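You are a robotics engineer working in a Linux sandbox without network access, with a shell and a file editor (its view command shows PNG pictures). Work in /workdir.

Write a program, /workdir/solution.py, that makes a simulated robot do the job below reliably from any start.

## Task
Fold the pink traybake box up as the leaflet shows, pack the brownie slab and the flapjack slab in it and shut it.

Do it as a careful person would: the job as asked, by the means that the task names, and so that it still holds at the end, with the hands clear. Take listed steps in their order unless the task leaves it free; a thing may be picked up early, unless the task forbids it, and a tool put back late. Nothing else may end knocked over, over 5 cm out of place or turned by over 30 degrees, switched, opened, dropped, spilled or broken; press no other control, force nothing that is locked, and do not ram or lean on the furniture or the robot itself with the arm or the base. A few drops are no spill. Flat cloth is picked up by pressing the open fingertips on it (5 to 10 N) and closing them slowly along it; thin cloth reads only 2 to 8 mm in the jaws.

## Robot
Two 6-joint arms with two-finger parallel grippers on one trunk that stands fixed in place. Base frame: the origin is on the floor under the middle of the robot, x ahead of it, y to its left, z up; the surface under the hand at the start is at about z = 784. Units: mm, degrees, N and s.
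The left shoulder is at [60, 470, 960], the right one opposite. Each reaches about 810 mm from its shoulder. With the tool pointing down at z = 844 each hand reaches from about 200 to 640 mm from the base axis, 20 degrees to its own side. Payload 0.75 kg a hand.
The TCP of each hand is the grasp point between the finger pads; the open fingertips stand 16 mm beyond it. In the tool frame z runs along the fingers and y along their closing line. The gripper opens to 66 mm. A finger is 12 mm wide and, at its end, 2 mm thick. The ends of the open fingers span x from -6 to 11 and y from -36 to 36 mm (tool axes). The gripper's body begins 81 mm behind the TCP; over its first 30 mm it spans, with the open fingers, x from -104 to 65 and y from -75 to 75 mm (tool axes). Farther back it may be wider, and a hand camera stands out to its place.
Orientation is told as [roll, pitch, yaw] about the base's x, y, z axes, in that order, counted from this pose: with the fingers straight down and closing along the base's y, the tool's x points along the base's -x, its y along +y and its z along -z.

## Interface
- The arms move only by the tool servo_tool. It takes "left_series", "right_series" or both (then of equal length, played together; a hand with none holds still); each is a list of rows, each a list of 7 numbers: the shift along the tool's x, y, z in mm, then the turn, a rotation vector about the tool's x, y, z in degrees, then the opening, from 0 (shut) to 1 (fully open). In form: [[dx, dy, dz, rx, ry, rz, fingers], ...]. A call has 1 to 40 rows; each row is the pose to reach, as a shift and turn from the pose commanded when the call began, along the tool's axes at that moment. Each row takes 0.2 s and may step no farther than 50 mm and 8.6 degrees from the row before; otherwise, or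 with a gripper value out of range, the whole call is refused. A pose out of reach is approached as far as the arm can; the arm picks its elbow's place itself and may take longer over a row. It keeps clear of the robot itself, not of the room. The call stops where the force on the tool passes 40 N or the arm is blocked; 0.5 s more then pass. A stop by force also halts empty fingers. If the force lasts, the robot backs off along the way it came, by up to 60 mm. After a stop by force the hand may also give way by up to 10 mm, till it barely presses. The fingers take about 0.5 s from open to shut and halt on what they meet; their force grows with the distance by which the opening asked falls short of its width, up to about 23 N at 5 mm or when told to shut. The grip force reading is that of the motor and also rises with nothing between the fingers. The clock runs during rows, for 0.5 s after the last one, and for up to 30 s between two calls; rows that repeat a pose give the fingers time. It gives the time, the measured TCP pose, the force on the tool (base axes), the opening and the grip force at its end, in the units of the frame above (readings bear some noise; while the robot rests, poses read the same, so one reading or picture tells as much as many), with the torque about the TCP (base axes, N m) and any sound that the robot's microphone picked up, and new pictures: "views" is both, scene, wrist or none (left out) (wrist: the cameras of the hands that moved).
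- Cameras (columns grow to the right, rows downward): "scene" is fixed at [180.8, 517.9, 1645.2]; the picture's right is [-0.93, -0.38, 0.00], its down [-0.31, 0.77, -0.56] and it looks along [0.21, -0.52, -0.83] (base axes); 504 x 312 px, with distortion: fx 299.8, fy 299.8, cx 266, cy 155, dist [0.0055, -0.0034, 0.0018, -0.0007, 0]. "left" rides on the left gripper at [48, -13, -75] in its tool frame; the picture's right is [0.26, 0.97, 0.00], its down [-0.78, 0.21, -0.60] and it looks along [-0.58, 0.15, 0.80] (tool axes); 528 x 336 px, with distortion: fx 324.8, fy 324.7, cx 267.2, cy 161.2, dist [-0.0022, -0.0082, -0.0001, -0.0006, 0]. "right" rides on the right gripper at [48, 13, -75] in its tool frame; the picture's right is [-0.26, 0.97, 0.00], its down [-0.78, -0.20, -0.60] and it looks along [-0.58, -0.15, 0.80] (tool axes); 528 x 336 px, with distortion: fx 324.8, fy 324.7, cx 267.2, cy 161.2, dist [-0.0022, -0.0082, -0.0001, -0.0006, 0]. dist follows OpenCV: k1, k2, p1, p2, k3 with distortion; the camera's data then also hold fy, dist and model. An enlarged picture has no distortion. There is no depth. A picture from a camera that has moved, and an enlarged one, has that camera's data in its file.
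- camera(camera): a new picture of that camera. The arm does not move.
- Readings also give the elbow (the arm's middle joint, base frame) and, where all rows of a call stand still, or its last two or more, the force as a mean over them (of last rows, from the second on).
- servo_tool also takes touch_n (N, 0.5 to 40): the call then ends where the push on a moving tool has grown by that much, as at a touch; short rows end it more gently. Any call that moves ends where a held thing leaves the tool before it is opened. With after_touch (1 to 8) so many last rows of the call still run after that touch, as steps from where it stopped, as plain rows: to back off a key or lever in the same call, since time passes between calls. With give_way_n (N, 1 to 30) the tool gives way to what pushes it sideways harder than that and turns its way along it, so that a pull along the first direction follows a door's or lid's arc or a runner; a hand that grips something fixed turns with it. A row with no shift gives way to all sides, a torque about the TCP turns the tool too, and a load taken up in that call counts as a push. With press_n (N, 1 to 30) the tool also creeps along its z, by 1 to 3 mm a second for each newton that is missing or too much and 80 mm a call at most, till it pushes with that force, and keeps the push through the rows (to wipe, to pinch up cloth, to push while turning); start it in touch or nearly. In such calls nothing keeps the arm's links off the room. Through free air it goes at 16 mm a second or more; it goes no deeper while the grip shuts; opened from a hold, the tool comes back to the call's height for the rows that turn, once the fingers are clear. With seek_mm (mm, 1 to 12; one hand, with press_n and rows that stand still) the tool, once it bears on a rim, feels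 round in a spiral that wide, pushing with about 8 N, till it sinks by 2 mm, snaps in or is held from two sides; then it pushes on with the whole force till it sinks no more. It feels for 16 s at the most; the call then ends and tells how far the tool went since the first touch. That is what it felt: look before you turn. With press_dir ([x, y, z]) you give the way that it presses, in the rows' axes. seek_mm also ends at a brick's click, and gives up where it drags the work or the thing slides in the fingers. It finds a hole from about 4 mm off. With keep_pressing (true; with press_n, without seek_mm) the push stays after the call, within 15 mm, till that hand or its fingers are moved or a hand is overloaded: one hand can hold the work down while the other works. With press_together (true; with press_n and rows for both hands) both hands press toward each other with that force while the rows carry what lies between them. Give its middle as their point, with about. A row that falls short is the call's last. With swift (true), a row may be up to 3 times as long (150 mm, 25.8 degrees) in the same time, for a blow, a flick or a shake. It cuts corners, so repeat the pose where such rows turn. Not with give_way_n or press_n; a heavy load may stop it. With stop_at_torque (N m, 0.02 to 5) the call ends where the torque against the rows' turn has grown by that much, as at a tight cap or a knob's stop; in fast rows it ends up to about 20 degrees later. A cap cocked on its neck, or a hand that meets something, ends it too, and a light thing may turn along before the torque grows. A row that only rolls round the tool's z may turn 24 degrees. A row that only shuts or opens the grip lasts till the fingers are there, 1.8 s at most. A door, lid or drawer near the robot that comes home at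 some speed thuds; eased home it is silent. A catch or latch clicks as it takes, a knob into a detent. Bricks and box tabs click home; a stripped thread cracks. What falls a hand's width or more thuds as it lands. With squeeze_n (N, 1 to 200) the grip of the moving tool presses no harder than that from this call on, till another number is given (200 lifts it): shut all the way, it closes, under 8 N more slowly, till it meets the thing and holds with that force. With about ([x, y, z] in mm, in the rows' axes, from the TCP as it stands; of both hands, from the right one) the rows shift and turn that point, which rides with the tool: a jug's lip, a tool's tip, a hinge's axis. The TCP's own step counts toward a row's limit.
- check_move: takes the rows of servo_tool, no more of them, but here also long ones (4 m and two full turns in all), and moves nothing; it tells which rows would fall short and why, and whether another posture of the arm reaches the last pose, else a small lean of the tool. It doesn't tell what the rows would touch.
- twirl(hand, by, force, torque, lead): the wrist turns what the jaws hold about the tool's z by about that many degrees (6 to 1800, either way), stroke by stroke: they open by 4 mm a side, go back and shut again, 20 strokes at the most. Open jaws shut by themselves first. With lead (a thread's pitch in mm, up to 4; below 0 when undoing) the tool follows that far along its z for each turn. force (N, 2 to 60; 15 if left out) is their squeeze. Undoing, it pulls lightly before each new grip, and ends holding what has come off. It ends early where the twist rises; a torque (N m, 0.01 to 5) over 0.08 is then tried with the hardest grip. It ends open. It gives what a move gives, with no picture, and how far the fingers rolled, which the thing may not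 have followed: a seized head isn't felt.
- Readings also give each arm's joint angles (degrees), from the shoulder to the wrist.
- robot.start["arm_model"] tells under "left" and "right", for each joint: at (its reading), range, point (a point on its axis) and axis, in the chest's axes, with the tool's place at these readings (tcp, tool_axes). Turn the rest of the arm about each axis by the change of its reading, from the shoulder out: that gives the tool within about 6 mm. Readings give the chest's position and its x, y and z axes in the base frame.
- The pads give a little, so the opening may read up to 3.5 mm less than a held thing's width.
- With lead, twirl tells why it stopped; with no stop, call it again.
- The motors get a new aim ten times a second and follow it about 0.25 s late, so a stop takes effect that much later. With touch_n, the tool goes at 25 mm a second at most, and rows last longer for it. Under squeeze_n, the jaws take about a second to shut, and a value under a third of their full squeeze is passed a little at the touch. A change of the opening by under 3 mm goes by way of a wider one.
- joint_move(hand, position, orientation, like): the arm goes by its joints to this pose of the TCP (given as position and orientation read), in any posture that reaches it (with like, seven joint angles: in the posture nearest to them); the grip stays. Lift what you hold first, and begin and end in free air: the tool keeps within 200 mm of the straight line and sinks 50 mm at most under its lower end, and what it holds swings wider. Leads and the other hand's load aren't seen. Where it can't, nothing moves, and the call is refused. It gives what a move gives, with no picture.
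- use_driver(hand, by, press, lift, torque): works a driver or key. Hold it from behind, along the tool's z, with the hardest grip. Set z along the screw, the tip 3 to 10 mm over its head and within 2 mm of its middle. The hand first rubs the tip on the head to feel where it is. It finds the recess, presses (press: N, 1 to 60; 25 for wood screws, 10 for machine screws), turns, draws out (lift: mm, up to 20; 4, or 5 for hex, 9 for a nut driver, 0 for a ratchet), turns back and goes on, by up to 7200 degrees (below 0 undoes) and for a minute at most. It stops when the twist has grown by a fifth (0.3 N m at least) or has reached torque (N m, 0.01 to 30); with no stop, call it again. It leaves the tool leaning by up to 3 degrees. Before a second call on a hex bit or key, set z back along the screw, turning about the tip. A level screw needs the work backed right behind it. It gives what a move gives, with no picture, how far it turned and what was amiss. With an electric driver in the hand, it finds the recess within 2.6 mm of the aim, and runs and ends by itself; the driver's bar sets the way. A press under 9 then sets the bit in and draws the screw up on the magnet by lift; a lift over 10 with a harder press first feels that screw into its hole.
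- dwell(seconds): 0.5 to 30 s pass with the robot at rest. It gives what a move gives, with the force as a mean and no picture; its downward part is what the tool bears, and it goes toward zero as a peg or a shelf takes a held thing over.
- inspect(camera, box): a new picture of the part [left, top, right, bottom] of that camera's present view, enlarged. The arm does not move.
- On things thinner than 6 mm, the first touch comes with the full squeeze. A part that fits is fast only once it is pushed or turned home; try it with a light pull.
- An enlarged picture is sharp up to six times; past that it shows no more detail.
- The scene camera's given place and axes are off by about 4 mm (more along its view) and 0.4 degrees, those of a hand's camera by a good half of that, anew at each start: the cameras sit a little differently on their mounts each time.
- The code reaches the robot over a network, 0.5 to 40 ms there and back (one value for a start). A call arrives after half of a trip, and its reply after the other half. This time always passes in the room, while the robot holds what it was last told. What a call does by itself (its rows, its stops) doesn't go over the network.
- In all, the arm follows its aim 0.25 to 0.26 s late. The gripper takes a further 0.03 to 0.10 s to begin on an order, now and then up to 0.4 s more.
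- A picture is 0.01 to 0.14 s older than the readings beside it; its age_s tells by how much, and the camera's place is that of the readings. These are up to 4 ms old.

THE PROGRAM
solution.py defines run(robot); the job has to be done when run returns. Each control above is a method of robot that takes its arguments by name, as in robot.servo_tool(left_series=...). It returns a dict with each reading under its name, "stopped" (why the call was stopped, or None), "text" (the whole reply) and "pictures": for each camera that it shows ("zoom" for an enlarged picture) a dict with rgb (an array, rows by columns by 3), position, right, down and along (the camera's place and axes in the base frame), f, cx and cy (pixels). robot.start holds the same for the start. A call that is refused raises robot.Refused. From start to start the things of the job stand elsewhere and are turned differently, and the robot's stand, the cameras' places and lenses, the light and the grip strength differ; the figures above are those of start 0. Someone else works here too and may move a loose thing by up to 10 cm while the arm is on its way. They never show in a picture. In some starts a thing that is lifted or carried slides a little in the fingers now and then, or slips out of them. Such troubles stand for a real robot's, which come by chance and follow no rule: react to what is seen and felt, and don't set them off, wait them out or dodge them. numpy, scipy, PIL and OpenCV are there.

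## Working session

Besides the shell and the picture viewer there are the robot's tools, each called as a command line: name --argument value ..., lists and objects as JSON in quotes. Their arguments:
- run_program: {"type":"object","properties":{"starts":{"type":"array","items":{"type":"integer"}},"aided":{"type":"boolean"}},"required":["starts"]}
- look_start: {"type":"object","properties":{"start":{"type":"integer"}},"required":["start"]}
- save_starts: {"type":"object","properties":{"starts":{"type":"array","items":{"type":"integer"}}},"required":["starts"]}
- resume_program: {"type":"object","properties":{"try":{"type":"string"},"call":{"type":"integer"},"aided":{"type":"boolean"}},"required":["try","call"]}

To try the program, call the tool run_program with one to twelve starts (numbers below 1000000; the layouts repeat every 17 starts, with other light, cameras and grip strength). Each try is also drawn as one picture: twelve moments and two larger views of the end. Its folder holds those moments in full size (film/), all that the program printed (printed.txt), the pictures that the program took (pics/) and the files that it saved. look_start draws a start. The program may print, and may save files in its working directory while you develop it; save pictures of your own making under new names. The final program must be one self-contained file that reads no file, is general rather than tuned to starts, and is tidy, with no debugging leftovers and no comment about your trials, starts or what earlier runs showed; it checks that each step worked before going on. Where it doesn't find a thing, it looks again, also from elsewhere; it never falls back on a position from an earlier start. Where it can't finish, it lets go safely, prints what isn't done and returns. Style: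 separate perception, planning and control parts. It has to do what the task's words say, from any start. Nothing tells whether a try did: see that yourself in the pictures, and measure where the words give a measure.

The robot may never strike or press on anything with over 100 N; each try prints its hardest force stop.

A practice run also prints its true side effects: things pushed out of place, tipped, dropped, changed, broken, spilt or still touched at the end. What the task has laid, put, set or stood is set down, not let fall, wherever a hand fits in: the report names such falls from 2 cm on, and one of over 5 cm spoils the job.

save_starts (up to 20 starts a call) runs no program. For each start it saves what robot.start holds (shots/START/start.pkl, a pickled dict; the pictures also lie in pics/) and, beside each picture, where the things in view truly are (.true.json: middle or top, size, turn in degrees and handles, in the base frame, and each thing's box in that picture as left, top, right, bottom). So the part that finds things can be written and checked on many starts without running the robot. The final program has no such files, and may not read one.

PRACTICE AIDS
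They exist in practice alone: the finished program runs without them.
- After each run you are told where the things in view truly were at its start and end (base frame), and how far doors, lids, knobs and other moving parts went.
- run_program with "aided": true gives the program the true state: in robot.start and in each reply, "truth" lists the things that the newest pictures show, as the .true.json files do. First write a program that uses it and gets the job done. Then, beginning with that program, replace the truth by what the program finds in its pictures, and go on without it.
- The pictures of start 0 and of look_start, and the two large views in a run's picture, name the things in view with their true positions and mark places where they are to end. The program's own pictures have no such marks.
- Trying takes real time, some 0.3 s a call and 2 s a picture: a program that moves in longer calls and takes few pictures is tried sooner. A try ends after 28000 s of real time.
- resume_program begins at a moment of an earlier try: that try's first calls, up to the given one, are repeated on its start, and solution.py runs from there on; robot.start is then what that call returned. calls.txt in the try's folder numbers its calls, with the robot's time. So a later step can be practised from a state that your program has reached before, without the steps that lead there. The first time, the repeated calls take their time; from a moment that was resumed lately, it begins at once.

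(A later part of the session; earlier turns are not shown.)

```bash
cd /workdir && awk 'length>120 {print FILENAME":"FNR": "$0}' src/*.py; wc -l src/*.py
```

```text
src/b_perception.py:88:                 rows += [(a + s * unit(b - a), out, index, not crease) for s in np.linspace(3, length - 3, int(length / 4))]
src/b_perception.py:102:     rows = [(out, out @ a, bool(crease_along(name, a, b))) for a, b, out in edges(outline[ConvexHull(outline).vertices])]
src/b_perception.py:114:     """For rays from the eye through points: at what part of that way they meet a panel, and whether it is pink there."""
src/b_perception.py:239:             row[:, :len(doubts)] = np.column_stack([rims.across[:, :2], lever[0], np.transpose(lever[1:-1]) * MOVED_BY[rims.panel]])
src/b_perception.py:291:     return np.stack(np.meshgrid(np.arange(150, 800, step), np.arange(-450, 700, step), TABLE_Z, indexing="ij"), -1)[:, :, 0]
src/b_perception.py:299:     pink = sum((sample(picture.pink, pixels) - 0.4) * (1 - sample(picture.hidden, pixels, 1.0)) for picture, pixels in views)
src/b_perception.py:319:     return cv2.morphologyEx(bright * ramp(np.abs(red), 0.3, 0.18), cv2.MORPH_CLOSE, np.ones((5, 5))), (1 - bright) * brown
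src/b_perception.py:323:     """For slabs at these origins: how like a slab its band and its two ends look, and how unlike it the ground round it."""
src/b_perception.py:325:     x, y = (part.ravel() for part in np.meshgrid(*(np.linspace(0.7 - size, size - 0.7, int(2 * size / step)) for size in half[:2])))
src/b_perception.py:336:     return np.array([mean(band, top[np.abs(y) < BAND / 2]), mean(cake, top[y > BAND / 2]), mean(cake, top[y < -BAND / 2]),
src/b_perception.py:404:                 [blank._replace(frame=Frame.on_table(*place)) for blank, place in zip(blanks, x[2 * count:].reshape(-1, 3))])
src/c_planning.py:181:     """Lifts a flat panel: one fingertip stands just inside the crease, the other grips the free edge, the hand rolls."""
src/c_planning.py:199:         return [self.pose(roll).opened(35) for roll in np.r_[[self.START_ROLL] * 3, np.linspace(self.START_ROLL, 0, 10)]]
src/c_planning.py:259:     stages = blend({wall: angles[wall], name: start - 14}, {name: max(start + 8, 10), wall: 85}, {name: to, wall: 89}, step=12)
src/c_planning.py:276:     """One finger turns the inner wall over and down; the other comes down outside the front wall and keeps it upright."""
src/c_planning.py:338:     """The easiest way to carry a slab level: its margin, the frames that it goes through, and the hand's pose in them."""
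src/c_planning.py:370:     """Frames that lift a slab and take it to above a place: just over the other slab, and over the walls near the box."""
src/c_planning.py:381:     """Whether a slab, given in the box's frame, lies in its half of the tray, clear of where wings and flap come down."""
src/c_planning.py:392:     lean = min(np.interp(back + lid, (50, 110, 150), (65, 52, 36)), np.degrees(np.arccos(np.clip((79 - tip[1]) / OPEN, 0, 1))))
src/d_control.py:68:         return chain(self.hand, aim - sag + (self.FRICTION + self.LOADED_FRICTION * np.abs(sag - give)) * self.way + self.trim).tool
src/d_control.py:135:             self.call("servo_tool", **{f"{hand}_series": rows[:count].tolist() for hand, rows in series.items()}, **options)
src/d_control.py:170:             paths[hand] = [within_reach(hand, Pose(start.p + t * (goal.p - start.p), self.arms[hand].model.tips(a + t * (b - a)).R, goal.gap))
src/e_job.py:248:             paths = {hand: [pose.pressing(self.DRAG) for pose in drag_path(hand, self.pose(hand).p[:2], frames)] for hand in spots}
src/e_job.py:291:         self.ensure(f"fold the {name}", lambda: self.angles[name] > good, act, enough=lambda: self.angles[name] > good - 12)
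src/e_job.py:405:         self.move("left", EDGE_PRESS.shifted(z=6), *[EDGE_PRESS._replace(force=t * vec(-3, -5, -20)) for t in (0, 0.3, 0.6, 0.85, 1)])
src/e_job.py:410:         self.move("right", TOP_PRESS.shifted(z=5), *[TOP_PRESS.pressing(newtons) for newtons in (0, 7, 14, 18, 21, 23, 25)])
src/e_job.py:586:         self.move_both([lid_hold(a, brace=3.5) for a in (65, 70, 75)], [flap_tuck(a, 110, 4.5) for a in (65, 70, 75)], step=5)
  332 src/a_geometry.py
  431 src/b_perception.py
  405 src/c_planning.py
  240 src/d_control.py
  618 src/e_job.py
 2026 total
```

```bash
cd /workdir && cat src/a_geometry.py
```

```text
"""Fold the pink traybake box, pack the brownie and the flapjack in it and shut it.

The file has four parts: geometry (box, hand and arm models), perception (finding
things and calibrating the arms from pictures), planning (hand paths in the box's
frame) and control (running the paths, and the job with its checks).

Box frame: origin on the table under the middle of the base, Y toward the lid,
X toward the far side wall, Z up. Units are mm, degrees, N and s.
"""
import re
from collections import namedtuple
from contextlib import suppress
from copy import copy
from functools import partial
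from itertools import product

import cv2
import numpy as np
from scipy import ndimage
from scipy.spatial import ConvexHull

# =============================================================================
# Geometry
# =============================================================================

TABLE_Z = 784.0
TABLE_FRICTION = 0.58
HANDS = ("left", "right")
OTHER = {"left": "right", "right": "left"}
EX, EY, EZ = np.eye(3)


def vec(*values):
    return np.array(values, float)


def unit(v):
    return np.asarray(v, float) / np.linalg.norm(v)


def units(rows):
    return rows / (np.linalg.norm(rows, axis=-1, keepdims=True) + 1e-12)


def sin(degrees):
    return np.sin(np.radians(degrees))


def cos(degrees):
    return np.cos(np.radians(degrees))


def bearing(x, y):
    return np.degrees(np.arctan2(y, x))


def wrap(degrees, period=360.0):
    return (degrees + period / 2) % period - period / 2


def turn(rotation_vector):
    """Rotation matrix of a rotation vector in degrees."""
    return cv2.Rodrigues(np.radians(np.asarray(rotation_vector, float)))[0]


def turn_of(matrix):
    """Rotation vector, in degrees, of a rotation matrix."""
    axis = vec(matrix[2, 1] - matrix[1, 2], matrix[0, 2] - matrix[2, 0], matrix[1, 0] - matrix[0, 1]) / 2
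    size = np.linalg.norm(axis)
    return axis * bearing((np.trace(matrix) - 1) / 2, size) / max(size, 1e-12)


def about_y(degrees):
    c, s = cos(degrees), sin(degrees)
    return np.array([[c, 0, s], [0, 1, 0], [-s, 0, c]])


def about_z(degrees):
    c, s = cos(degrees), sin(degrees)
    return np.array([[c, -s, 0], [s, c, 0], [0, 0, 1]])


class Frame(namedtuple("Frame", "p R")):
    """A rigid placement: origin p and axes R (as columns)."""

    @staticmethod
    def on_table(x, y, yaw):
        return Frame(vec(x, y, TABLE_Z), about_z(yaw))

    @property
    def yaw(self):
        return bearing(self.R[0, 0], self.R[1, 0])

    def out(self, points):
        return np.asarray(points, float) @ self.R.T + self.p

    def into(self, points):
        return (np.asarray(points, float) - self.p) @ self.R

    def times(self, other):
        return Frame(self.out(other.p), self.R @ other.R)

    def inverse(self):
        return Frame(-self.p @ self.R, self.R.T)


# ---- the box ----------------------------------------------------------------

CARD = 2.8
SIDES = {"near": -1, "far": 1}
Panel = namedtuple("Panel", "parent hinge outward outline")


def _panels():
    """The blank's panels as they lie flat, each after the panel that it hangs on."""
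    def across(*half):
        return np.array(list(half) + [(-x, y) for x, y in half[::-1]], float)

    def strip(parent, y, *half):
        return Panel(parent, vec(0, y, CARD / 2), np.sign(y) * EY, across(*half))

    panels = {
        "base": Panel(None, None, None, across((81.5, -76.5), (81.5, 76.5))),
        "front wall": strip("base", -76.5, (83.1, -76.5), (83.1, -135.6)),
        "wall top": strip("front wall", -135.6, (78.7, -135.6), (78.7, -142.5)),
        "inner wall": strip("wall top", -142.5, (78.7, -142.5), (75.6, -198.1), (62, -198.1), (60, -201.1),
                            (29, -201.1), (27, -198.1)),
        "back wall": strip("base", 76.5, (81.4, 76.5), (81.4, 135.6)),
        "lid": strip("back wall", 135.6, (77.7, 135.6), (77.7, 278.7)),
        "flap": strip("lid", 278.7, (72.2, 278.7), (60.5, 328.3)),
    }
    ear = np.array([(84.5, 73.2), (138.8, 73.2), (138.8, 112.3), (129, 132.3), (84.5, 132.3)])
    wall = np.array([(81.5, -73.4), (140.7, -73.4), (140.7, 73.4), (81.5, 73.4)])
    wing = np.array([(77.7, 141.9), (91.5, 146.7), (104.7, 157.6), (117.3, 174.7), (128.3, 197.8),
                     (128.3, 251), (77.7, 270.7)])
    for side, sx in SIDES.items():
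        panels[f"{side} side"] = Panel("base", vec(81.5 * sx, 0, CARD / 2), sx * EX, wall * (sx, 1))
        panels[f"{side} wing"] = Panel("lid", vec(77 * sx, 0, CARD / 2), sx * EX, wing * (sx, 1))
        for end, sy in (("front", -1), ("back", 1)):
            panels[f"{side} {end} ear"] = Panel(f"{side} side", vec(0, 73.2 * sy, CARD / 2), sy * EY, ear * (sx, sy))
    return panels


PANELS = _panels()
CREASES = list(PANELS)[1:]
FRONT = ("front wall", "wall top", "inner wall")
BACK = ("back wall", "lid", "flap")
LOCKED = dict.fromkeys([*FRONT, *(f"{side} {part}" for side in SIDES for part in ("side", "front ear"))], 90.0)
SPRUNG_OPEN = dict(zip(FRONT, (52, 45, 60)))  # where the rolled front comes to rest if its tabs haven't caught
Box = namedtuple("Box", "frame angles")


def hangs_on(name, crease):
    return name is not None and (name == crease or hangs_on(PANELS[name].parent, crease))


def slope(name, angles):
    """By how much a panel is turned by its own crease and the parallel ones that it hangs on."""
    return sum(angle for crease, angle in angles.items() if hangs_on(name, crease))


def panel_frames(angles):
    """For each panel, the frame that takes its points from the flat blank to the folded box."""
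    frames = {"base": Frame(np.zeros(3), np.eye(3))}
    for name, panel in PANELS.items():
        if panel.parent:
            R = turn(np.cross(panel.outward, EZ) * angles.get(name, 0.0))
            frames[name] = frames[panel.parent].times(Frame(panel.hinge - R @ panel.hinge, R))
    return frames


def lifted(points, z):
    return np.column_stack([points, np.full(len(points), z)])


def rim_points(outline, step):
    """Points about `step` apart round a polygon."""
    return np.vstack([np.linspace(a, b, int(np.linalg.norm(b - a) / step) + 1, endpoint=False)
                      for a, b in zip(outline, np.roll(outline, -1, 0))])


def box_corners(angles):
    return np.vstack([frame.out(lifted(PANELS[name].outline, 0)) for name, frame in panel_frames(angles).items()])


def rest_angle(held_at):
    """Where a crease springs back to after it has been held at an angle for some seconds."""
    return 0.64 * max(0.0, held_at - 12)


SLABS = ("brownie", "flapjack")
SLAB = vec(46, 110, 18)  # a slab's frame lies on the table, with Y along its length
SLAB_CORNERS = np.array([(1, 1, 0), (-1, 1, 0), (-1, -1, 0), (1, -1, 0)]) * SLAB / 2
BAND = 50.0  # length of the paper band round its middle


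def lies_flat(slab):
    """A slab that leans on something is told by a level frame with the same middle, and so by its height."""
    return slab.p[2] < TABLE_Z + 10


# ---- the hand ---------------------------------------------------------------

OPEN = 66.0
TIP = vec(2.5, 0, 16)  # the point midway between the fingertips, in the tool frame
DOWN = np.diag([-1.0, 1.0, -1.0])


class Solid:
    """A convex body."""

    def __init__(self, points):
        self.points = np.array(points, float)
        self.planes = np.unique(ConvexHull(self.points).equations.round(6), axis=0)

    @staticmethod
    def of_slices(*slices):
        """From rectangles (z, x from, x to, y from, y to)."""
        return Solid([(x, y, z) for z, x0, x1, y0, y1 in slices for x in (x0, x1) for y in (y0, y1)])

    def distance(self, points):
        """A lower bound of each point's distance; negative inside."""
        return (points @ self.planes[:, :3].T + self.planes[:, 3]).max(-1)


# In tool axes, from TIP; the finger is the one on the +y side, with the jaws shut.
FINGER = Solid.of_slices((0, -5.2, 5.2, 0, 2.3), (-58, -23, 26, 5, 27), (-72, -27, 28, 6, 30), (-90, -19, 19, 6, 30))
PALM = (
    Solid.of_slices((-86, -19, 23, -76, 76), (-112, -19, 23, -76, 76)),  # rail
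    Solid.of_slices((-100, -30, 32, -22, 22), (-225, -30, 30, -28, 28)),  # motor and wrist
    Solid.of_slices((-115, -108, -30, -23, 23), (-155, -108, -30, -23, 23)),  # bracket
    Solid.of_slices((-88, 30, 66, -28, 28), (-116, 30, 66, -28, 28)),  # camera
)


def finger_distance(points, gap, side):
    """Distance from one finger (side +1 or -1) of points given in the hand's frame."""
    return FINGER.distance(points * (1, side, 1) - gap / 2 * EY)


def hand_corners(gap):
    """The corners of each of the hand's solids."""
    return [(FINGER.points + gap / 2 * EY) * (1, side, 1) for side in (1, -1)] + [s.points for s in PALM]


# ---- the arms ---------------------------------------------------------------

SHOULDER = {"left": vec(60, 470, 960), "right": vec(60, -470, 960)}
MIRROR = {"left": -1, "right": 1}
UPPER_ARM, FOREARM, WRIST_TO_TCP = vec(59.55, 0, 300), 300.0, 199.7
JOINT_RANGE = np.array([[-175, 175], [-104, 70], [24, 178], [-172, 172], [-103, 124], [-172, 172.0]])
STAND_FRONT, STAND_TOP = 182.0, 833.0
Chain = namedtuple("Chain", "points axes tool")


def chain(hand, q):
    """A point on each joint's axis, the axes, and the tool's frame."""
    s, shoulder = MIRROR[hand], SHOULDER[hand]
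    R0 = about_z(s * q[0])
    R1 = R0 @ about_y(q[1])
    R2 = R1 @ about_y(q[2])
    R3 = R2 @ about_z(s * q[3])
    R = R3 @ about_y(q[4]) @ about_z(s * q[5])
    elbow = shoulder + R1 @ UPPER_ARM
    wrist = elbow + FOREARM * R2[:, 2]
    return Chain(np.array([shoulder, shoulder, elbow, wrist, wrist, wrist]),
                 np.array([s * EZ, R0[:, 1], R0[:, 1], s * R2[:, 2], R3[:, 1], s * R[:, 2]]),
                 Frame(wrist + WRIST_TO_TCP * R[:, 2], R))


def joints_for(hand, tool):
    """Joint angles, elbow up and wrist bent down, for a tool frame; the arm is straight where it is too far."""
    s = MIRROR[hand]
    w = tool.p - WRIST_TO_TCP * tool.R[:, 2] - SHOULDER[hand]
    upper, crank = np.linalg.norm(UPPER_ARM), bearing(UPPER_ARM[2], UPPER_ARM[0])
    bend = np.degrees(np.arccos(np.clip((w @ w - upper ** 2 - FOREARM ** 2) / (2 * upper * FOREARM), -1, 1)))
    swing = bearing(w[0], w[1])
    lift = bearing(w[2], np.hypot(w[0], w[1])) - bearing(upper + FOREARM * cos(bend), FOREARM * sin(bend))
    M = (about_z(swing) @ about_y(lift + bend)).T @ tool.R
    return vec(s * swing, lift - crank, bend + crank, s * bearing(M[0, 2], M[1, 2]),
               bearing(M[2, 2], np.hypot(M[0, 2], M[1, 2])), s * bearing(-M[2, 0], M[2, 1]))


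def gravity_levers(links):
    """Gravity's torque on each joint per unit of weight out along the upper arm, forearm, tool z and tool x."""
    points, axes, tool = links
    arms = np.array([(points[2] - points[1]) / FOREARM, (points[3] - points[2]) / FOREARM, tool.R[:, 2], tool.R[:, 0]])
    levers = np.outer(axes[:, 1], arms[:, 0]) - np.outer(axes[:, 0], arms[:, 1])
    levers[2:, 0] = levers[3:, 1] = 0
    return levers


class ArmModel:
    """Tells from the joint readings where the fingertips and the hand's camera truly are."""

    # Unknowns: joint offsets, camera shift and tilt, stand shift and tilt, flex under weight, link lengths.
    OFFSET, CAMERA_SHIFT, CAMERA_TILT = slice(0, 6), slice(6, 9), slice(9, 12)
    STAND_SHIFT, STAND_TILT, FLEX, LENGTH = slice(12, 15), slice(15, 17), slice(17, 21), slice(21, 23)
    USUAL = np.r_[np.zeros(17), 0, 0.3, 0, 0, -1.5, -0.7]
    SPREAD = np.r_[[1.5] * 3, [3] * 3, [2.3] * 3, [0.25] * 3, 4, 4, 2, 0.7, 0.7, 0.7, 0.7, 0.4, 0.4, 2, 2]

    def __init__(self, hand, errors=USUAL):
        self.hand, self.errors = hand, np.array(errors)
        s = MIRROR[hand]
        right, along = unit([-0.2559 * s, 0.9667, 0]), unit([-0.5767, -0.15266 * s, 0.8025])
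        mount = Frame(vec(47.7, 12.65 * s, -74.8), np.column_stack([right, np.cross(along, right), along]))
        self.mount = Frame(errors[self.CAMERA_SHIFT] - TIP, turn(errors[self.CAMERA_TILT])).times(mount)
        tilt = turn([*errors[self.STAND_TILT], 0])
        self.stand = Frame(SHOULDER[hand] - tilt @ SHOULDER[hand] + errors[self.STAND_SHIFT], tilt)

    def tips(self, q):
        levers = gravity_levers(chain(self.hand, q))
        load = np.r_[levers[1:3] @ (1, 0.5, 0.15, 0), levers[3:5, 2]]
        points, _, tool = chain(self.hand, q + self.errors[self.OFFSET] + np.r_[0, self.errors[self.FLEX] * load, 0])
        longer = self.errors[self.LENGTH] @ (points[2:4] - points[1:3]) / FOREARM
        return self.stand.times(Frame(tool.out(TIP) + longer, tool.R))

    def camera(self, q):
        return self.tips(q).times(self.mount)

    def readings_for(self, tips):
        """The joint readings at which the fingertips are truly at this frame."""
        aim = Frame(tips.p - tips.R @ TIP - 15 * unit(tips.p - SHOULDER[self.hand]), tips.R)
        for _ in range(4):
            got = self.tips(joints_for(self.hand, aim))
            aim = Frame(aim.p + tips.p - got.p, tips.R @ got.R.T @ aim.R)
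        return joints_for(self.hand, aim)


def reachable(model, tips):
    q = model.readings_for(tips)
    return bool(np.all(q > JOINT_RANGE[:, 0]) and np.all(q < JOINT_RANGE[:, 1]))
```

```bash
cd /workdir && cat src/b_perception.py
```

```text
# =============================================================================
# Perception
# =============================================================================

def ramp(values, zero, one):
    return np.clip((values - zero) / (one - zero), 0, 1)


class Camera:
    def __init__(self, data, frame):
        self.frame, self.size = frame, vec(*data["rgb"].shape[1::-1])
        self.focal, self.centre = vec(data["f"], data.get("fy", data["f"])), vec(data["cx"], data["cy"])
        self.distortion = data.get("dist", np.zeros(5))

    def project(self, points):
        local = self.frame.into(points)
        x, y = np.moveaxis(np.clip(local[..., :2] / np.maximum(local[..., 2:], 1e-3), -1.6, 1.6), -1, 0)
        k1, k2, p1, p2, k3 = self.distortion
        r = x * x + y * y
        scale = 1 + r * (k1 + r * (k2 + r * k3))
        return np.stack([x * scale + 2 * p1 * x * y + p2 * (r + 2 * x * x),
                         y * scale + p1 * (r + 2 * y * y) + 2 * p2 * x * y], -1) * self.focal + self.centre

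    def pixel_size(self, point):
        return np.linalg.norm(point - self.frame.p) / self.focal[0]


class Picture(Camera):
    """A picture with its camera's frame, its colours relative to white, and where the dark robot hides things."""

    def __init__(self, data, frame, doubt):
        """`doubt` tells by how much the camera may be off, in mm and in degrees about its PIVOT."""
        super().__init__(data, frame)
        self.doubt = doubt
        rgb = cv2.GaussianBlur(data["rgb"].astype("float32"), (0, 0), 0.6) + 6
        red, blue, self.light = np.log(rgb[..., 0] / rgb[..., 1]), np.log(rgb[..., 2] / rgb[..., 1]), rgb.mean(2)
        magenta = cv2.blur(red + blue, (5, 5))  # a warm or cold cast hardly changes this
        card = (magenta > 0.2) & (self.light > 50)
        grey = (np.abs(magenta) < 0.13) & (np.abs(red - blue) < 0.4) & (rgb.max(2) < 250)
        grey &= self.light >= np.percentile(self.light[grey], 60) if grey.any() else False
        self.red, self.blue = (tint - (np.median(tint[grey]) if grey.any() else 0) for tint in (red, blue))
        pink = self.red + 1.5 * np.minimum(cv2.blur(self.blue, (3, 3)) + 0.03, 0)
        usual = (max(np.median(pink[card]), 0.15), np.median(self.light[card])) if card.sum() > 300 else (0.3, 150)
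        pink, shade = pink / usual[0], self.light / usual[1]
        dark = (shade < 0.72) & (cv2.blur(pink, (3, 3)) < 0.7 + 0.3 * ramp(shade, 0.6, 0.4))
        self.pink = np.clip(pink, 0, 1)
        self.hidden = cv2.dilate(cv2.erode(dark.astype("float32"), np.ones((5, 5))), np.ones((11, 11)))


def sample(layer, pixels, outside=0.0):
    return ndimage.map_coordinates(layer, [pixels[..., 1], pixels[..., 0]], order=1, cval=outside)


def given_frame(data):
    u, _, v = np.linalg.svd(np.column_stack([data["right"], data["down"], data["along"]]))
    return Frame(vec(*data["position"]), u @ v)


PIVOT = 100 * EZ  # in a camera's axes; near the fingertips, for a hand's camera

# ---- following the box ------------------------------------------------------

def crease_along(name, a, b):
    """The crease that an edge of a panel lies along, or None for a cut edge."""
    for crease in CREASES:
        parent, hinge, outward, _ = PANELS[crease]
        if name in (crease, parent) and np.abs((np.array([a, b]) - hinge) @ outward).max() < 1:
            return crease
    return None


def edges(outline):
    """Each edge of a polygon with the way out of it."""
    sense = np.sign(cv2.contourArea(outline.astype("float32"), True))
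    corners = lifted(outline, 0)
    return [(a, b, sense * np.cross(unit(b - a), EZ)) for a, b in zip(corners, np.roll(corners, -1, 0))]


def _rim_table():
    """Points along the flat panels' edges: place, the way out of the card, panel, and whether it is a cut edge."""
    rows = []
    for index, (name, panel) in enumerate(PANELS.items()):
        for a, b, out in edges(panel.outline):
            length, crease = np.linalg.norm(b - a), crease_along(name, a, b)
            if length > 8 and crease in (None, name):
                rows += [(a + s * unit(b - a), out, index, not crease) for s in np.linspace(3, length - 3, int(length / 4))]
    return map(np.array, zip(*rows))


def _inner_points(outline):
    """A grid of points well inside a flat panel."""
    grid = product(*(np.arange(low + 6, high, 11) for low, high in zip(outline.min(0), outline.max(0))))
    inside = [point for point in grid if cv2.pointPolygonTest(outline.astype("float32"), point, True) > 5]
    return lifted(np.reshape(inside, (-1, 2)), CARD / 2)


def _faces(name):
    """The planes that bound a flat panel: normals, distances, and which are pink, as cut edges aren't."""
    outline = PANELS[name].outline
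    rows = [(out, out @ a, bool(crease_along(name, a, b))) for a, b, out in edges(outline[ConvexHull(outline).vertices])]
    return [np.array(part) for part in zip((EZ, CARD, True), (-EZ, 0, True), *rows)]


RIM, RIM_OUT, RIM_PANEL, RIM_CUT = _rim_table()
INNER = {name: _inner_points(panel.outline) for name, panel in PANELS.items()}
FACES = [_faces(name) for name in PANELS]
MOVED_BY = np.array([[hangs_on(name, crease) for crease in CREASES] for name in PANELS])
Rims = namedtuple("Rims", "points across along panel")


def cast(frames, eye, points):
    """For rays from the eye through points: at what part of that way they meet a panel, and whether it is pink there."""
    met, pink = np.full(points.shape[:-1], np.inf), np.zeros(points.shape[:-1], bool)
    for frame, (normals, distances, colours) in zip(frames, FACES):
        rates = (points - eye) @ (frame.R @ normals.T) + 1e-9
        crossings = (distances - normals @ frame.into(eye)) / rates
        entries = np.where(rates < 0, crossings, -np.inf)
        entry = entries.max(-1)
        first = (entry > 0) & (entry < np.minimum(met, np.where(rates > 0, crossings, np.inf).min(-1)))
        met[first], pink[first] = entry[first], colours[entries[first].argmax(-1)]
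    return met, pink


def visible_rims(box, picture, among=slice(None)):
    """The rim points at which a picture should show the pink end, with the ways across and along the rim."""
    frames = [box.frame.times(frame) for frame in panel_frames(box.angles).values()]
    eye, panel = picture.frame.p, RIM_PANEL[among]
    origins, axes = (np.array(part)[panel] for part in zip(*frames))
    normal, outward = axes[:, :, 2], np.einsum("nij,nj->ni", axes, RIM_OUT[among])
    middle = np.einsum("nij,nj->ni", axes, RIM[among] + CARD / 2 * EZ) + origins
    sight, distance = units(eye - middle), np.linalg.norm(eye - middle, axis=1)
    side, along = np.sign(np.sum(sight * normal, 1, keepdims=True)), np.cross(normal, outward)
    across = side * units(np.cross(along, sight))
    points = middle + CARD / 2 * np.where(RIM_CUT[among, None], side * normal, across)
    blur = np.maximum(1.1 * distance / picture.focal[0], 1.2)[:, None] * across
    met, pink = cast(frames, eye, np.array([points - blur, points, points + blur]))
    keep = pink[0] & ~pink[2] & ((1 - met[1]) * distance < 4)
    return Rims(points[keep], across[keep], along[keep], panel[keep])


def find_rims(picture, rims, reach):
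    """Where across each rim, within `reach` mm, the pink falls off most: offset, fall, and whether the place shows."""
    step = max(0.7 * picture.pixel_size(rims.points.mean(0)), 0.45) if len(rims.points) else 1.0
    count = int(reach / step) + 4
    offsets = np.arange(-count, count + 1) * step
    start, end, beside = picture.project(rims.points + np.array([0 * rims.along, rims.across, 1.3 * rims.along]))
    pixels = start[:, None] + offsets[:, None] * (end - start)[:, None]
    pink = np.mean([sample(picture.pink, pixels + k * (beside - start)[:, None]) for k in (-1, 0, 1)], 0)
    shows = sample(picture.hidden, pixels, 1.0) == 0
    fall, offsets = (pink[:, :-4] - pink[:, 4:]) * (shows[:, :-4] & shows[:, 4:]), offsets[2:-2]
    best = 1 + np.argmax((fall * (1 - 0.35 * (offsets / offsets[-1]) ** 2))[:, 1:-1], 1)
    before, peak, after = (fall[np.arange(len(fall)), best + k] for k in (-1, 0, 1))
    offset = offsets[best] + step / 2 * np.clip((before - after) / np.minimum(before - 2 * peak + after, -1e-6), -2, 2)
    return offset, peak * (peak >= np.maximum(before, after)), shows[:, count - 2] & shows[:, count + 2]


def support(box, pictures, crease, among):
    """For each panel, how well the pictures bear out the chosen rims; the crease's own panel also has to look pink."""
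    scores = np.zeros(len(PANELS))
    inner = box.frame.out(panel_frames(box.angles)[crease].out(INNER[crease]))
    for picture in pictures:
        pixels = picture.project(inner)
        bare = (sample(picture.pink, pixels) < 0.3) & (sample(picture.hidden, pixels, 1.0) == 0)
        scores[list(PANELS).index(crease)] -= 0.3 * bare.sum()
        rims = visible_rims(box, picture, among)
        offset, fall, shows = find_rims(picture, rims, 2.5)
        np.add.at(scores, rims.panel, (np.minimum(fall, 0.6) / (1 + (offset / 4) ** 2) - 0.2) * shows)
    return dict(zip(PANELS, scores))


def search_angle(box, pictures, crease):
    """Tries all angles of one crease; the inner wall's takes the narrow wall top along."""
    def turned(by):
        share = 0.45 * (crease == "inner wall")
        return box._replace(angles={**box.angles, crease: box.angles[crease] + (1 - share) * by,
                                    "wall top": box.angles["wall top"] + share * by})

    def merit(by, among):
        scores = support(turned(by), pictures, crease, among)
        farther_out = [name for name in PANELS if name != crease and hangs_on(name, crease)]
        scores.update({name: max(scores[name], -1) for name in farther_out})  # these may stand at other angles
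        return sum(scores.values()) - min(abs(by) / 10, 2)

    now = box.angles[crease] + box.angles["wall top"] * (crease == "inner wall")
    low, high = (-3, 98) if PANELS[crease].parent == "base" else (-40, 125)
    high = {"inner wall": 185, "back wall": 94, "lid": 100}.get(crease, high)
    turns = np.array([by for by in np.arange(-210, 210, 3.5) if low < now + by < high or by == 0])
    merits = np.array([merit(by, MOVED_BY[RIM_PANEL, CREASES.index(crease)]) for by in turns])
    peaks = sorted(np.flatnonzero(merits == ndimage.maximum_filter1d(merits, 7)), key=lambda i: -merits[i])[:3]
    # All rims judge between the best angles, since a panel also hides some.
    return turned(max(turns[peaks], key=lambda by: merit(by, slice(None))))


def search_place(box, pictures, reach):
    """Tries places and turns of the whole box within `reach` mm, on ever finer grids."""
    step = reach / 6
    while True:
        grid = np.array(list(product(range(-6, 7), range(-6, 7), [0]))) * step
        turns = np.arange(-5, 6) * step / 3.3
        scores = np.zeros((len(turns), len(grid)))
        for picture in pictures:
            rims = visible_rims(box, picture)
            pairs = rims.points[::3] - box.frame.p + np.multiply.outer([-0.8 * step, 0.8 * step], rims.across[::3])
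            for score, by in zip(scores, turns):
                pixels = picture.project(pairs[:, None] @ about_z(by).T + grid[:, None] + box.frame.p)
                inner, outer = sample(picture.pink, pixels)
                score += np.sum((inner - outer - 0.1) * (sample(picture.hidden, pixels[1], 1.0) == 0), 1)
        i, j = np.unravel_index(np.argmax(scores - np.linalg.norm(grid, axis=1) / reach), scores.shape)
        box = box._replace(frame=Frame(box.frame.p + grid[j], about_z(turns[i]) @ box.frame.R))
        if step < 4:
            return box
        step /= 2.7


Fit = namedtuple("Fit", "box covariance shown matched")


def fit(box, pictures, doubts, reaches=(7, 4, 2.5, 2.5)):
    """Moves the box, its creases and the pictures' frames till the rims lie on the edges that the pictures show.

    `doubts` are the spreads of the box's x, y and yaw and of each crease. The result tells the covariance of these
    and of each picture's shift and turn, and for each panel how many rim points showed and how many matched.
    """
    spreads = np.concatenate([doubts] + [np.repeat(picture.doubt, 3) for picture in pictures])
    change = np.zeros(len(spreads))
    for reach in reaches:
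        rows, offsets, noises, panels, shown = [], [], [], [], np.zeros(len(PANELS))
        frames = [box.frame.times(frame) for frame in panel_frames(box.angles).values()][1:]
        hinges = [(frame.out(PANELS[name].hinge), frame.R @ np.cross(PANELS[name].outward, EZ))
                  for name, frame in zip(CREASES, frames)]
        for i, picture in enumerate(pictures):
            rims = visible_rims(box, picture)
            offset, fall, shows = find_rims(picture, rims, reach)
            lever = [np.radians(np.cross(rims.points - origin, rims.across)) @ axis
                     for origin, axis in [(box.frame.p, EZ), *hinges, (picture.frame.out(PIVOT), np.eye(3))]]
            row = np.zeros((len(offset), len(spreads)))
            row[:, :len(doubts)] = np.column_stack([rims.across[:, :2], lever[0], np.transpose(lever[1:-1]) * MOVED_BY[rims.panel]])
            row[:, len(doubts) + 6 * i:][:, :6] = -np.column_stack([rims.across, lever[-1]])
            found = fall > 0.25
            rows.append(row[found]), offsets.append(offset[found]), panels.append(rims.panel[found])
            noises.append(0.4 + 0.5 * np.linalg.norm(rims.points[found] - picture.frame.p, axis=1) / picture.focal[0])
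            shown += np.bincount(rims.panel[shows | found], minlength=len(PANELS))
        rows, offsets, noises, panels = map(np.concatenate, (rows, offsets, noises, panels))
        step = np.zeros(len(spreads))
        for width in np.geomspace(reach, max(reach / 5, 0.8), 6):
            weights = 1 / noises ** 2 / (1 + ((offsets - rows @ step) / width) ** 2) ** 2
            covariance = np.linalg.inv(rows.T * weights @ rows + np.diag(spreads ** -2.0))
            step = covariance @ (rows.T * weights @ offsets - change / spreads ** 2)
        change += step
        box = Box(Frame(box.frame.p + (*step[:2], 0), about_z(step[2]) @ box.frame.R),
                  {name: box.angles[name] + by for name, by in zip(CREASES, step[3:])})
        for picture, (shift, tilt) in zip(pictures, step[len(doubts):].reshape(-1, 2, 3)):
            pivot, R = picture.frame.out(PIVOT), turn(tilt)
            picture.frame = Frame(pivot + shift - R @ pivot, R).times(picture.frame)
    matched = np.bincount(panels[np.abs(offsets - rows @ step) < 1.5 * noises], minlength=len(PANELS))
    return Fit(box, covariance, shown, matched)


def convincing(result):
    return result.matched.sum() > max(40, 0.55 * result.shown.sum())


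def follow(box, pictures, changed):
    """The box as the pictures show it, after the given creases have been worked on; None if it isn't near its place."""
    doubts = np.r_[6, 6, 3, [10 if name in changed else 0.5 + 3 * (abs(box.angles[name]) > 3) for name in CREASES]]
    best = None
    for reach in (15, 130):
        guess = search_place(box, pictures, reach)
        for crease in changed:
            guess = guess if crease == "wall top" else search_angle(guess, pictures, crease)
        result = fit(guess, [copy(picture) for picture in pictures], doubts)
        if best is None or result.matched.sum() > 1.15 * best.matched.sum():
            best = result
        if best.matched.sum() > max(80, 0.72 * best.shown.sum()):
            break
    return best if convincing(best) else None


def follow_likeliest(boxes, pictures, changed):
    """As `follow`, from whichever of several guesses the pictures bear out best."""
    results = filter(None, (follow(box, pictures, changed) for box in boxes))
    return max(results, key=lambda result: 3 * result.matched.sum() - result.shown.sum(), default=None)


# ---- finding the blank and the slabs ----------------------------------------

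def table_grid(step):
    """Points, by x and y, over all of the table that the arms may reach."""
    return np.stack(np.meshgrid(np.arange(150, 800, step), np.arange(-450, 700, step), TABLE_Z, indexing="ij"), -1)[:, :, 0]


def find_blank(pictures):
    """The flat blank, wherever it lies, or None."""
    step = 6.0
    grid = table_grid(step)
    views = [(picture, picture.project(grid)) for picture in pictures]
    pink = sum((sample(picture.pink, pixels) - 0.4) * (1 - sample(picture.hidden, pixels, 1.0)) for picture, pixels in views)
    places = []
    for yaw in range(-180, 180, 4):
        shape = np.zeros((117, 117), "float32")
        for panel in PANELS.values():
            corners = lifted(panel.outline, 0) @ about_z(yaw).T
            cv2.fillPoly(shape, [np.round(corners[:, 1::-1] / step + 58).astype("int32")], 1)
        scores = cv2.filter2D(pink.astype("float32"), -1, shape, borderType=cv2.BORDER_CONSTANT)
        places.append((scores.max(), *grid.reshape(-1, 3)[scores.argmax(), :2], yaw))
    result = follow(Box(Frame.on_table(*max(places)[1:]), dict.fromkeys(CREASES, 0.0)), pictures, ())
    return result and result.box


def slab_colours(picture, name):
    """How much each pixel looks like a slab's paper band, and like its cake."""
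    red, blue = cv2.blur(picture.red, (3, 3)), cv2.blur(picture.blue, (3, 3))
    if name == "flapjack":
        return ramp(red, -0.05, -0.22), ramp(blue, -0.15, -0.38) * ramp(red, 0, 0.1)
    bright = ramp(picture.light / np.percentile(picture.light, 92), 0.45, 0.65)
    brown = (0.3 + 0.7 * ramp(red - blue, 0.08, 0.22)) * ramp(red + 2 * blue, 0.5, 0.3) * ramp(blue, -0.36, -0.24)
    return cv2.morphologyEx(bright * ramp(np.abs(red), 0.3, 0.18), cv2.MORPH_CLOSE, np.ones((5, 5))), (1 - bright) * brown


def slab_likeness(picture, colours, origins, R, step):
    """For slabs at these origins: how like a slab its band and its two ends look, and how unlike it the ground round it."""
    half = SLAB / 2
    x, y = (part.ravel() for part in np.meshgrid(*(np.linspace(0.7 - size, size - 0.7, int(2 * size / step)) for size in half[:2])))
    top = np.column_stack([x, y, np.full(len(x), SLAB[2])])
    ring = rim_points(np.array([(1, 1), (-1, 1), (-1, -1), (1, -1)]) * (half[:2] + step / 2), step)
    eye = (picture.frame.p - origins.mean(0)) @ R
    facing_eye = np.any((np.abs(ring) > half[:2]) & (np.sign(ring) * (eye[:2] - ring) > 0), 1)
    ring = np.column_stack([ring, SLAB[2] * ~facing_eye])
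    band, cake = colours

    def mean(layer, points):
        return sample(layer, picture.project(points @ R.T + origins[:, None]), 0.5).mean(1)

    return np.array([mean(band, top[np.abs(y) < BAND / 2]), mean(cake, top[y > BAND / 2]), mean(cake, top[y < -BAND / 2]),
                     1 - mean(cake, ring)])


def fit_slab(picture, colours, slab, least):
    """Moves and turns a slab in its plane till it fits a picture; None if it doesn't."""
    colours = [cv2.GaussianBlur(layer, (0, 0), 1.0 / picture.pixel_size(slab.p)) for layer in colours]
    shifts = np.array(list(product(range(-2, 3), range(-2, 3), [0])))
    for step in (5, 2.5, 1.2, 0.6):
        origins, turns = slab.out(shifts * step), [slab.R @ about_z(by * step) for by in range(-2, 3)]
        likeness = np.array([slab_likeness(picture, colours, origins, R, 3.0).T for R in turns])
        i, j = np.unravel_index(np.argmax(likeness @ (2, 1, 1, 1)), likeness.shape[:2])
        slab = Frame(origins[j], turns[i])
    return slab if likeness[i, j].min() > least and likeness[i, j].mean() > least + 0.2 else None


def follow_slab(picture, name, slab):
    """A slab that lies flat about where it is expected, or None."""
    return fit_slab(picture, slab_colours(picture, name), slab, 0.45) if lies_flat(slab) else None


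def likeliest_slab(picture, colours, pitch, box):
    """The score and frame of the best place for a slab with an end on the ground; a pitched one is near the box."""
    grid = table_grid(6.0) + SLAB[1] / 2 * abs(sin(pitch)) * EZ
    band, cake = (sample(layer, picture.project(grid + SLAB[2] * EZ)) for layer in colours)
    likely = (cv2.blur(band, (5, 5)) > 0.6) & (cv2.blur(cake, (19, 19)) > 0.07)
    if pitch:
        likely &= np.abs(box.into(grid)).max(-1) < 140
    if not likely.any():
        return 0.0, None
    origins, turns = grid[likely], [about_z(yaw) @ turn(pitch * EX) for yaw in range(-90, 90, 10)]
    scores = np.array([slab_likeness(picture, colours, origins, R, 11.0).prod(0) for R in turns])
    i, j = np.unravel_index(scores.argmax(), scores.shape)
    slab = fit_slab(picture, colours, Frame(origins[j], turns[i]), 0.55)
    return (slab_likeness(picture, colours, slab.p[None], slab.R, 3.0).prod() if slab else 0.0), slab


def find_slab(picture, name, box):
    """A slab that lies flat anywhere in a picture or leans on the box, or None."""
    colours = slab_colours(picture, name)
    found = [(*likeliest_slab(picture, colours, pitch, box), pitch) for pitch in (0, 22, -22, 35, -35, 48, -48)]
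    _, slab, _ = max(found, key=lambda way: way[0] * (0.9 if way[2] else 1))
    middle = SLAB[2] / 2 * EZ
    return slab and Frame(slab.out(middle) - middle, about_z(slab.yaw))


# ---- calibrating the arms on the flat blank ---------------------------------

View = namedtuple("View", "hand joints picture place")


def locate_camera(picture, blank, reach):
    """Moves a picture's frame till it fits the flat blank; gives the covariance of its shift and turn, or None."""
    picture.frame = blank.frame.times(search_place(blank, [picture], reach).frame.inverse()).times(picture.frame)
    result = fit(blank, [picture], np.full(3 + len(CREASES), 1e-3), (min(reach / 2, 12), 6, 4, 2.5, 2.5))
    return result.covariance[-6:, -6:] if convincing(result) else None


def calibrate(views, blanks, models):
    """The arm models and the blank's places that explain the hands' views of it best, and the views that agree."""
    count = len(ArmModel.USUAL)
    usual = np.r_[ArmModel.USUAL, ArmModel.USUAL, np.ravel([(*blank.frame.p[:2], blank.frame.yaw) for blank in blanks])]
    spread = np.r_[ArmModel.SPREAD, ArmModel.SPREAD, [12, 12, 2] * len(blanks)]
    values = np.r_[models["left"].errors, models["right"].errors, usual[2 * count:]]
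    scatter = np.diag(np.repeat([0.7, 0.18], 3) ** 2)

    def unpack(x):
        return ({hand: ArmModel(hand, x[i * count:][:count]) for i, hand in enumerate(HANDS)},
                [blank._replace(frame=Frame.on_table(*place)) for blank, place in zip(blanks, x[2 * count:].reshape(-1, 3))])

    def misses(x):
        arms, places = unpack(x)
        rows = [np.zeros(0)]
        for view, seen, weight in located:
            told, seen = arms[view.hand].camera(view.joints), places[view.place].frame.times(seen)
            rows.append(weight @ np.r_[seen.out(PIVOT) - told.out(PIVOT), turn_of(seen.R @ told.R.T)])
        return np.concatenate(rows)

    for reach in (50, 10):
        located = []
        for view in views:
            view.picture.frame = models[view.hand].camera(view.joints)
            covariance = locate_camera(view.picture, blanks[view.place], reach)
            if covariance is not None:
                located.append((view, blanks[view.place].frame.inverse().times(view.picture.frame),
                                np.linalg.inv(np.linalg.cholesky(covariance + scatter))))
        start = misses(values)
        slopes = np.transpose([(misses(values + 0.01 * step) - start) / 0.01 for step in np.diag(spread)])
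        for width in np.geomspace(20, 4, 8):
            miss = misses(values)
            sizes = np.linalg.norm(miss.reshape(-1, 6), axis=1)
            weighted = slopes.T / np.repeat(1 + (sizes / width) ** 2, 6)
            values = values - spread * np.linalg.solve(weighted @ slopes + np.eye(len(values)),
                                                       weighted @ miss + (values - usual) / spread)
        models, blanks = unpack(values)
    return models, blanks, [view for (view, _, _), size in zip(located, sizes) if size < 5]
```

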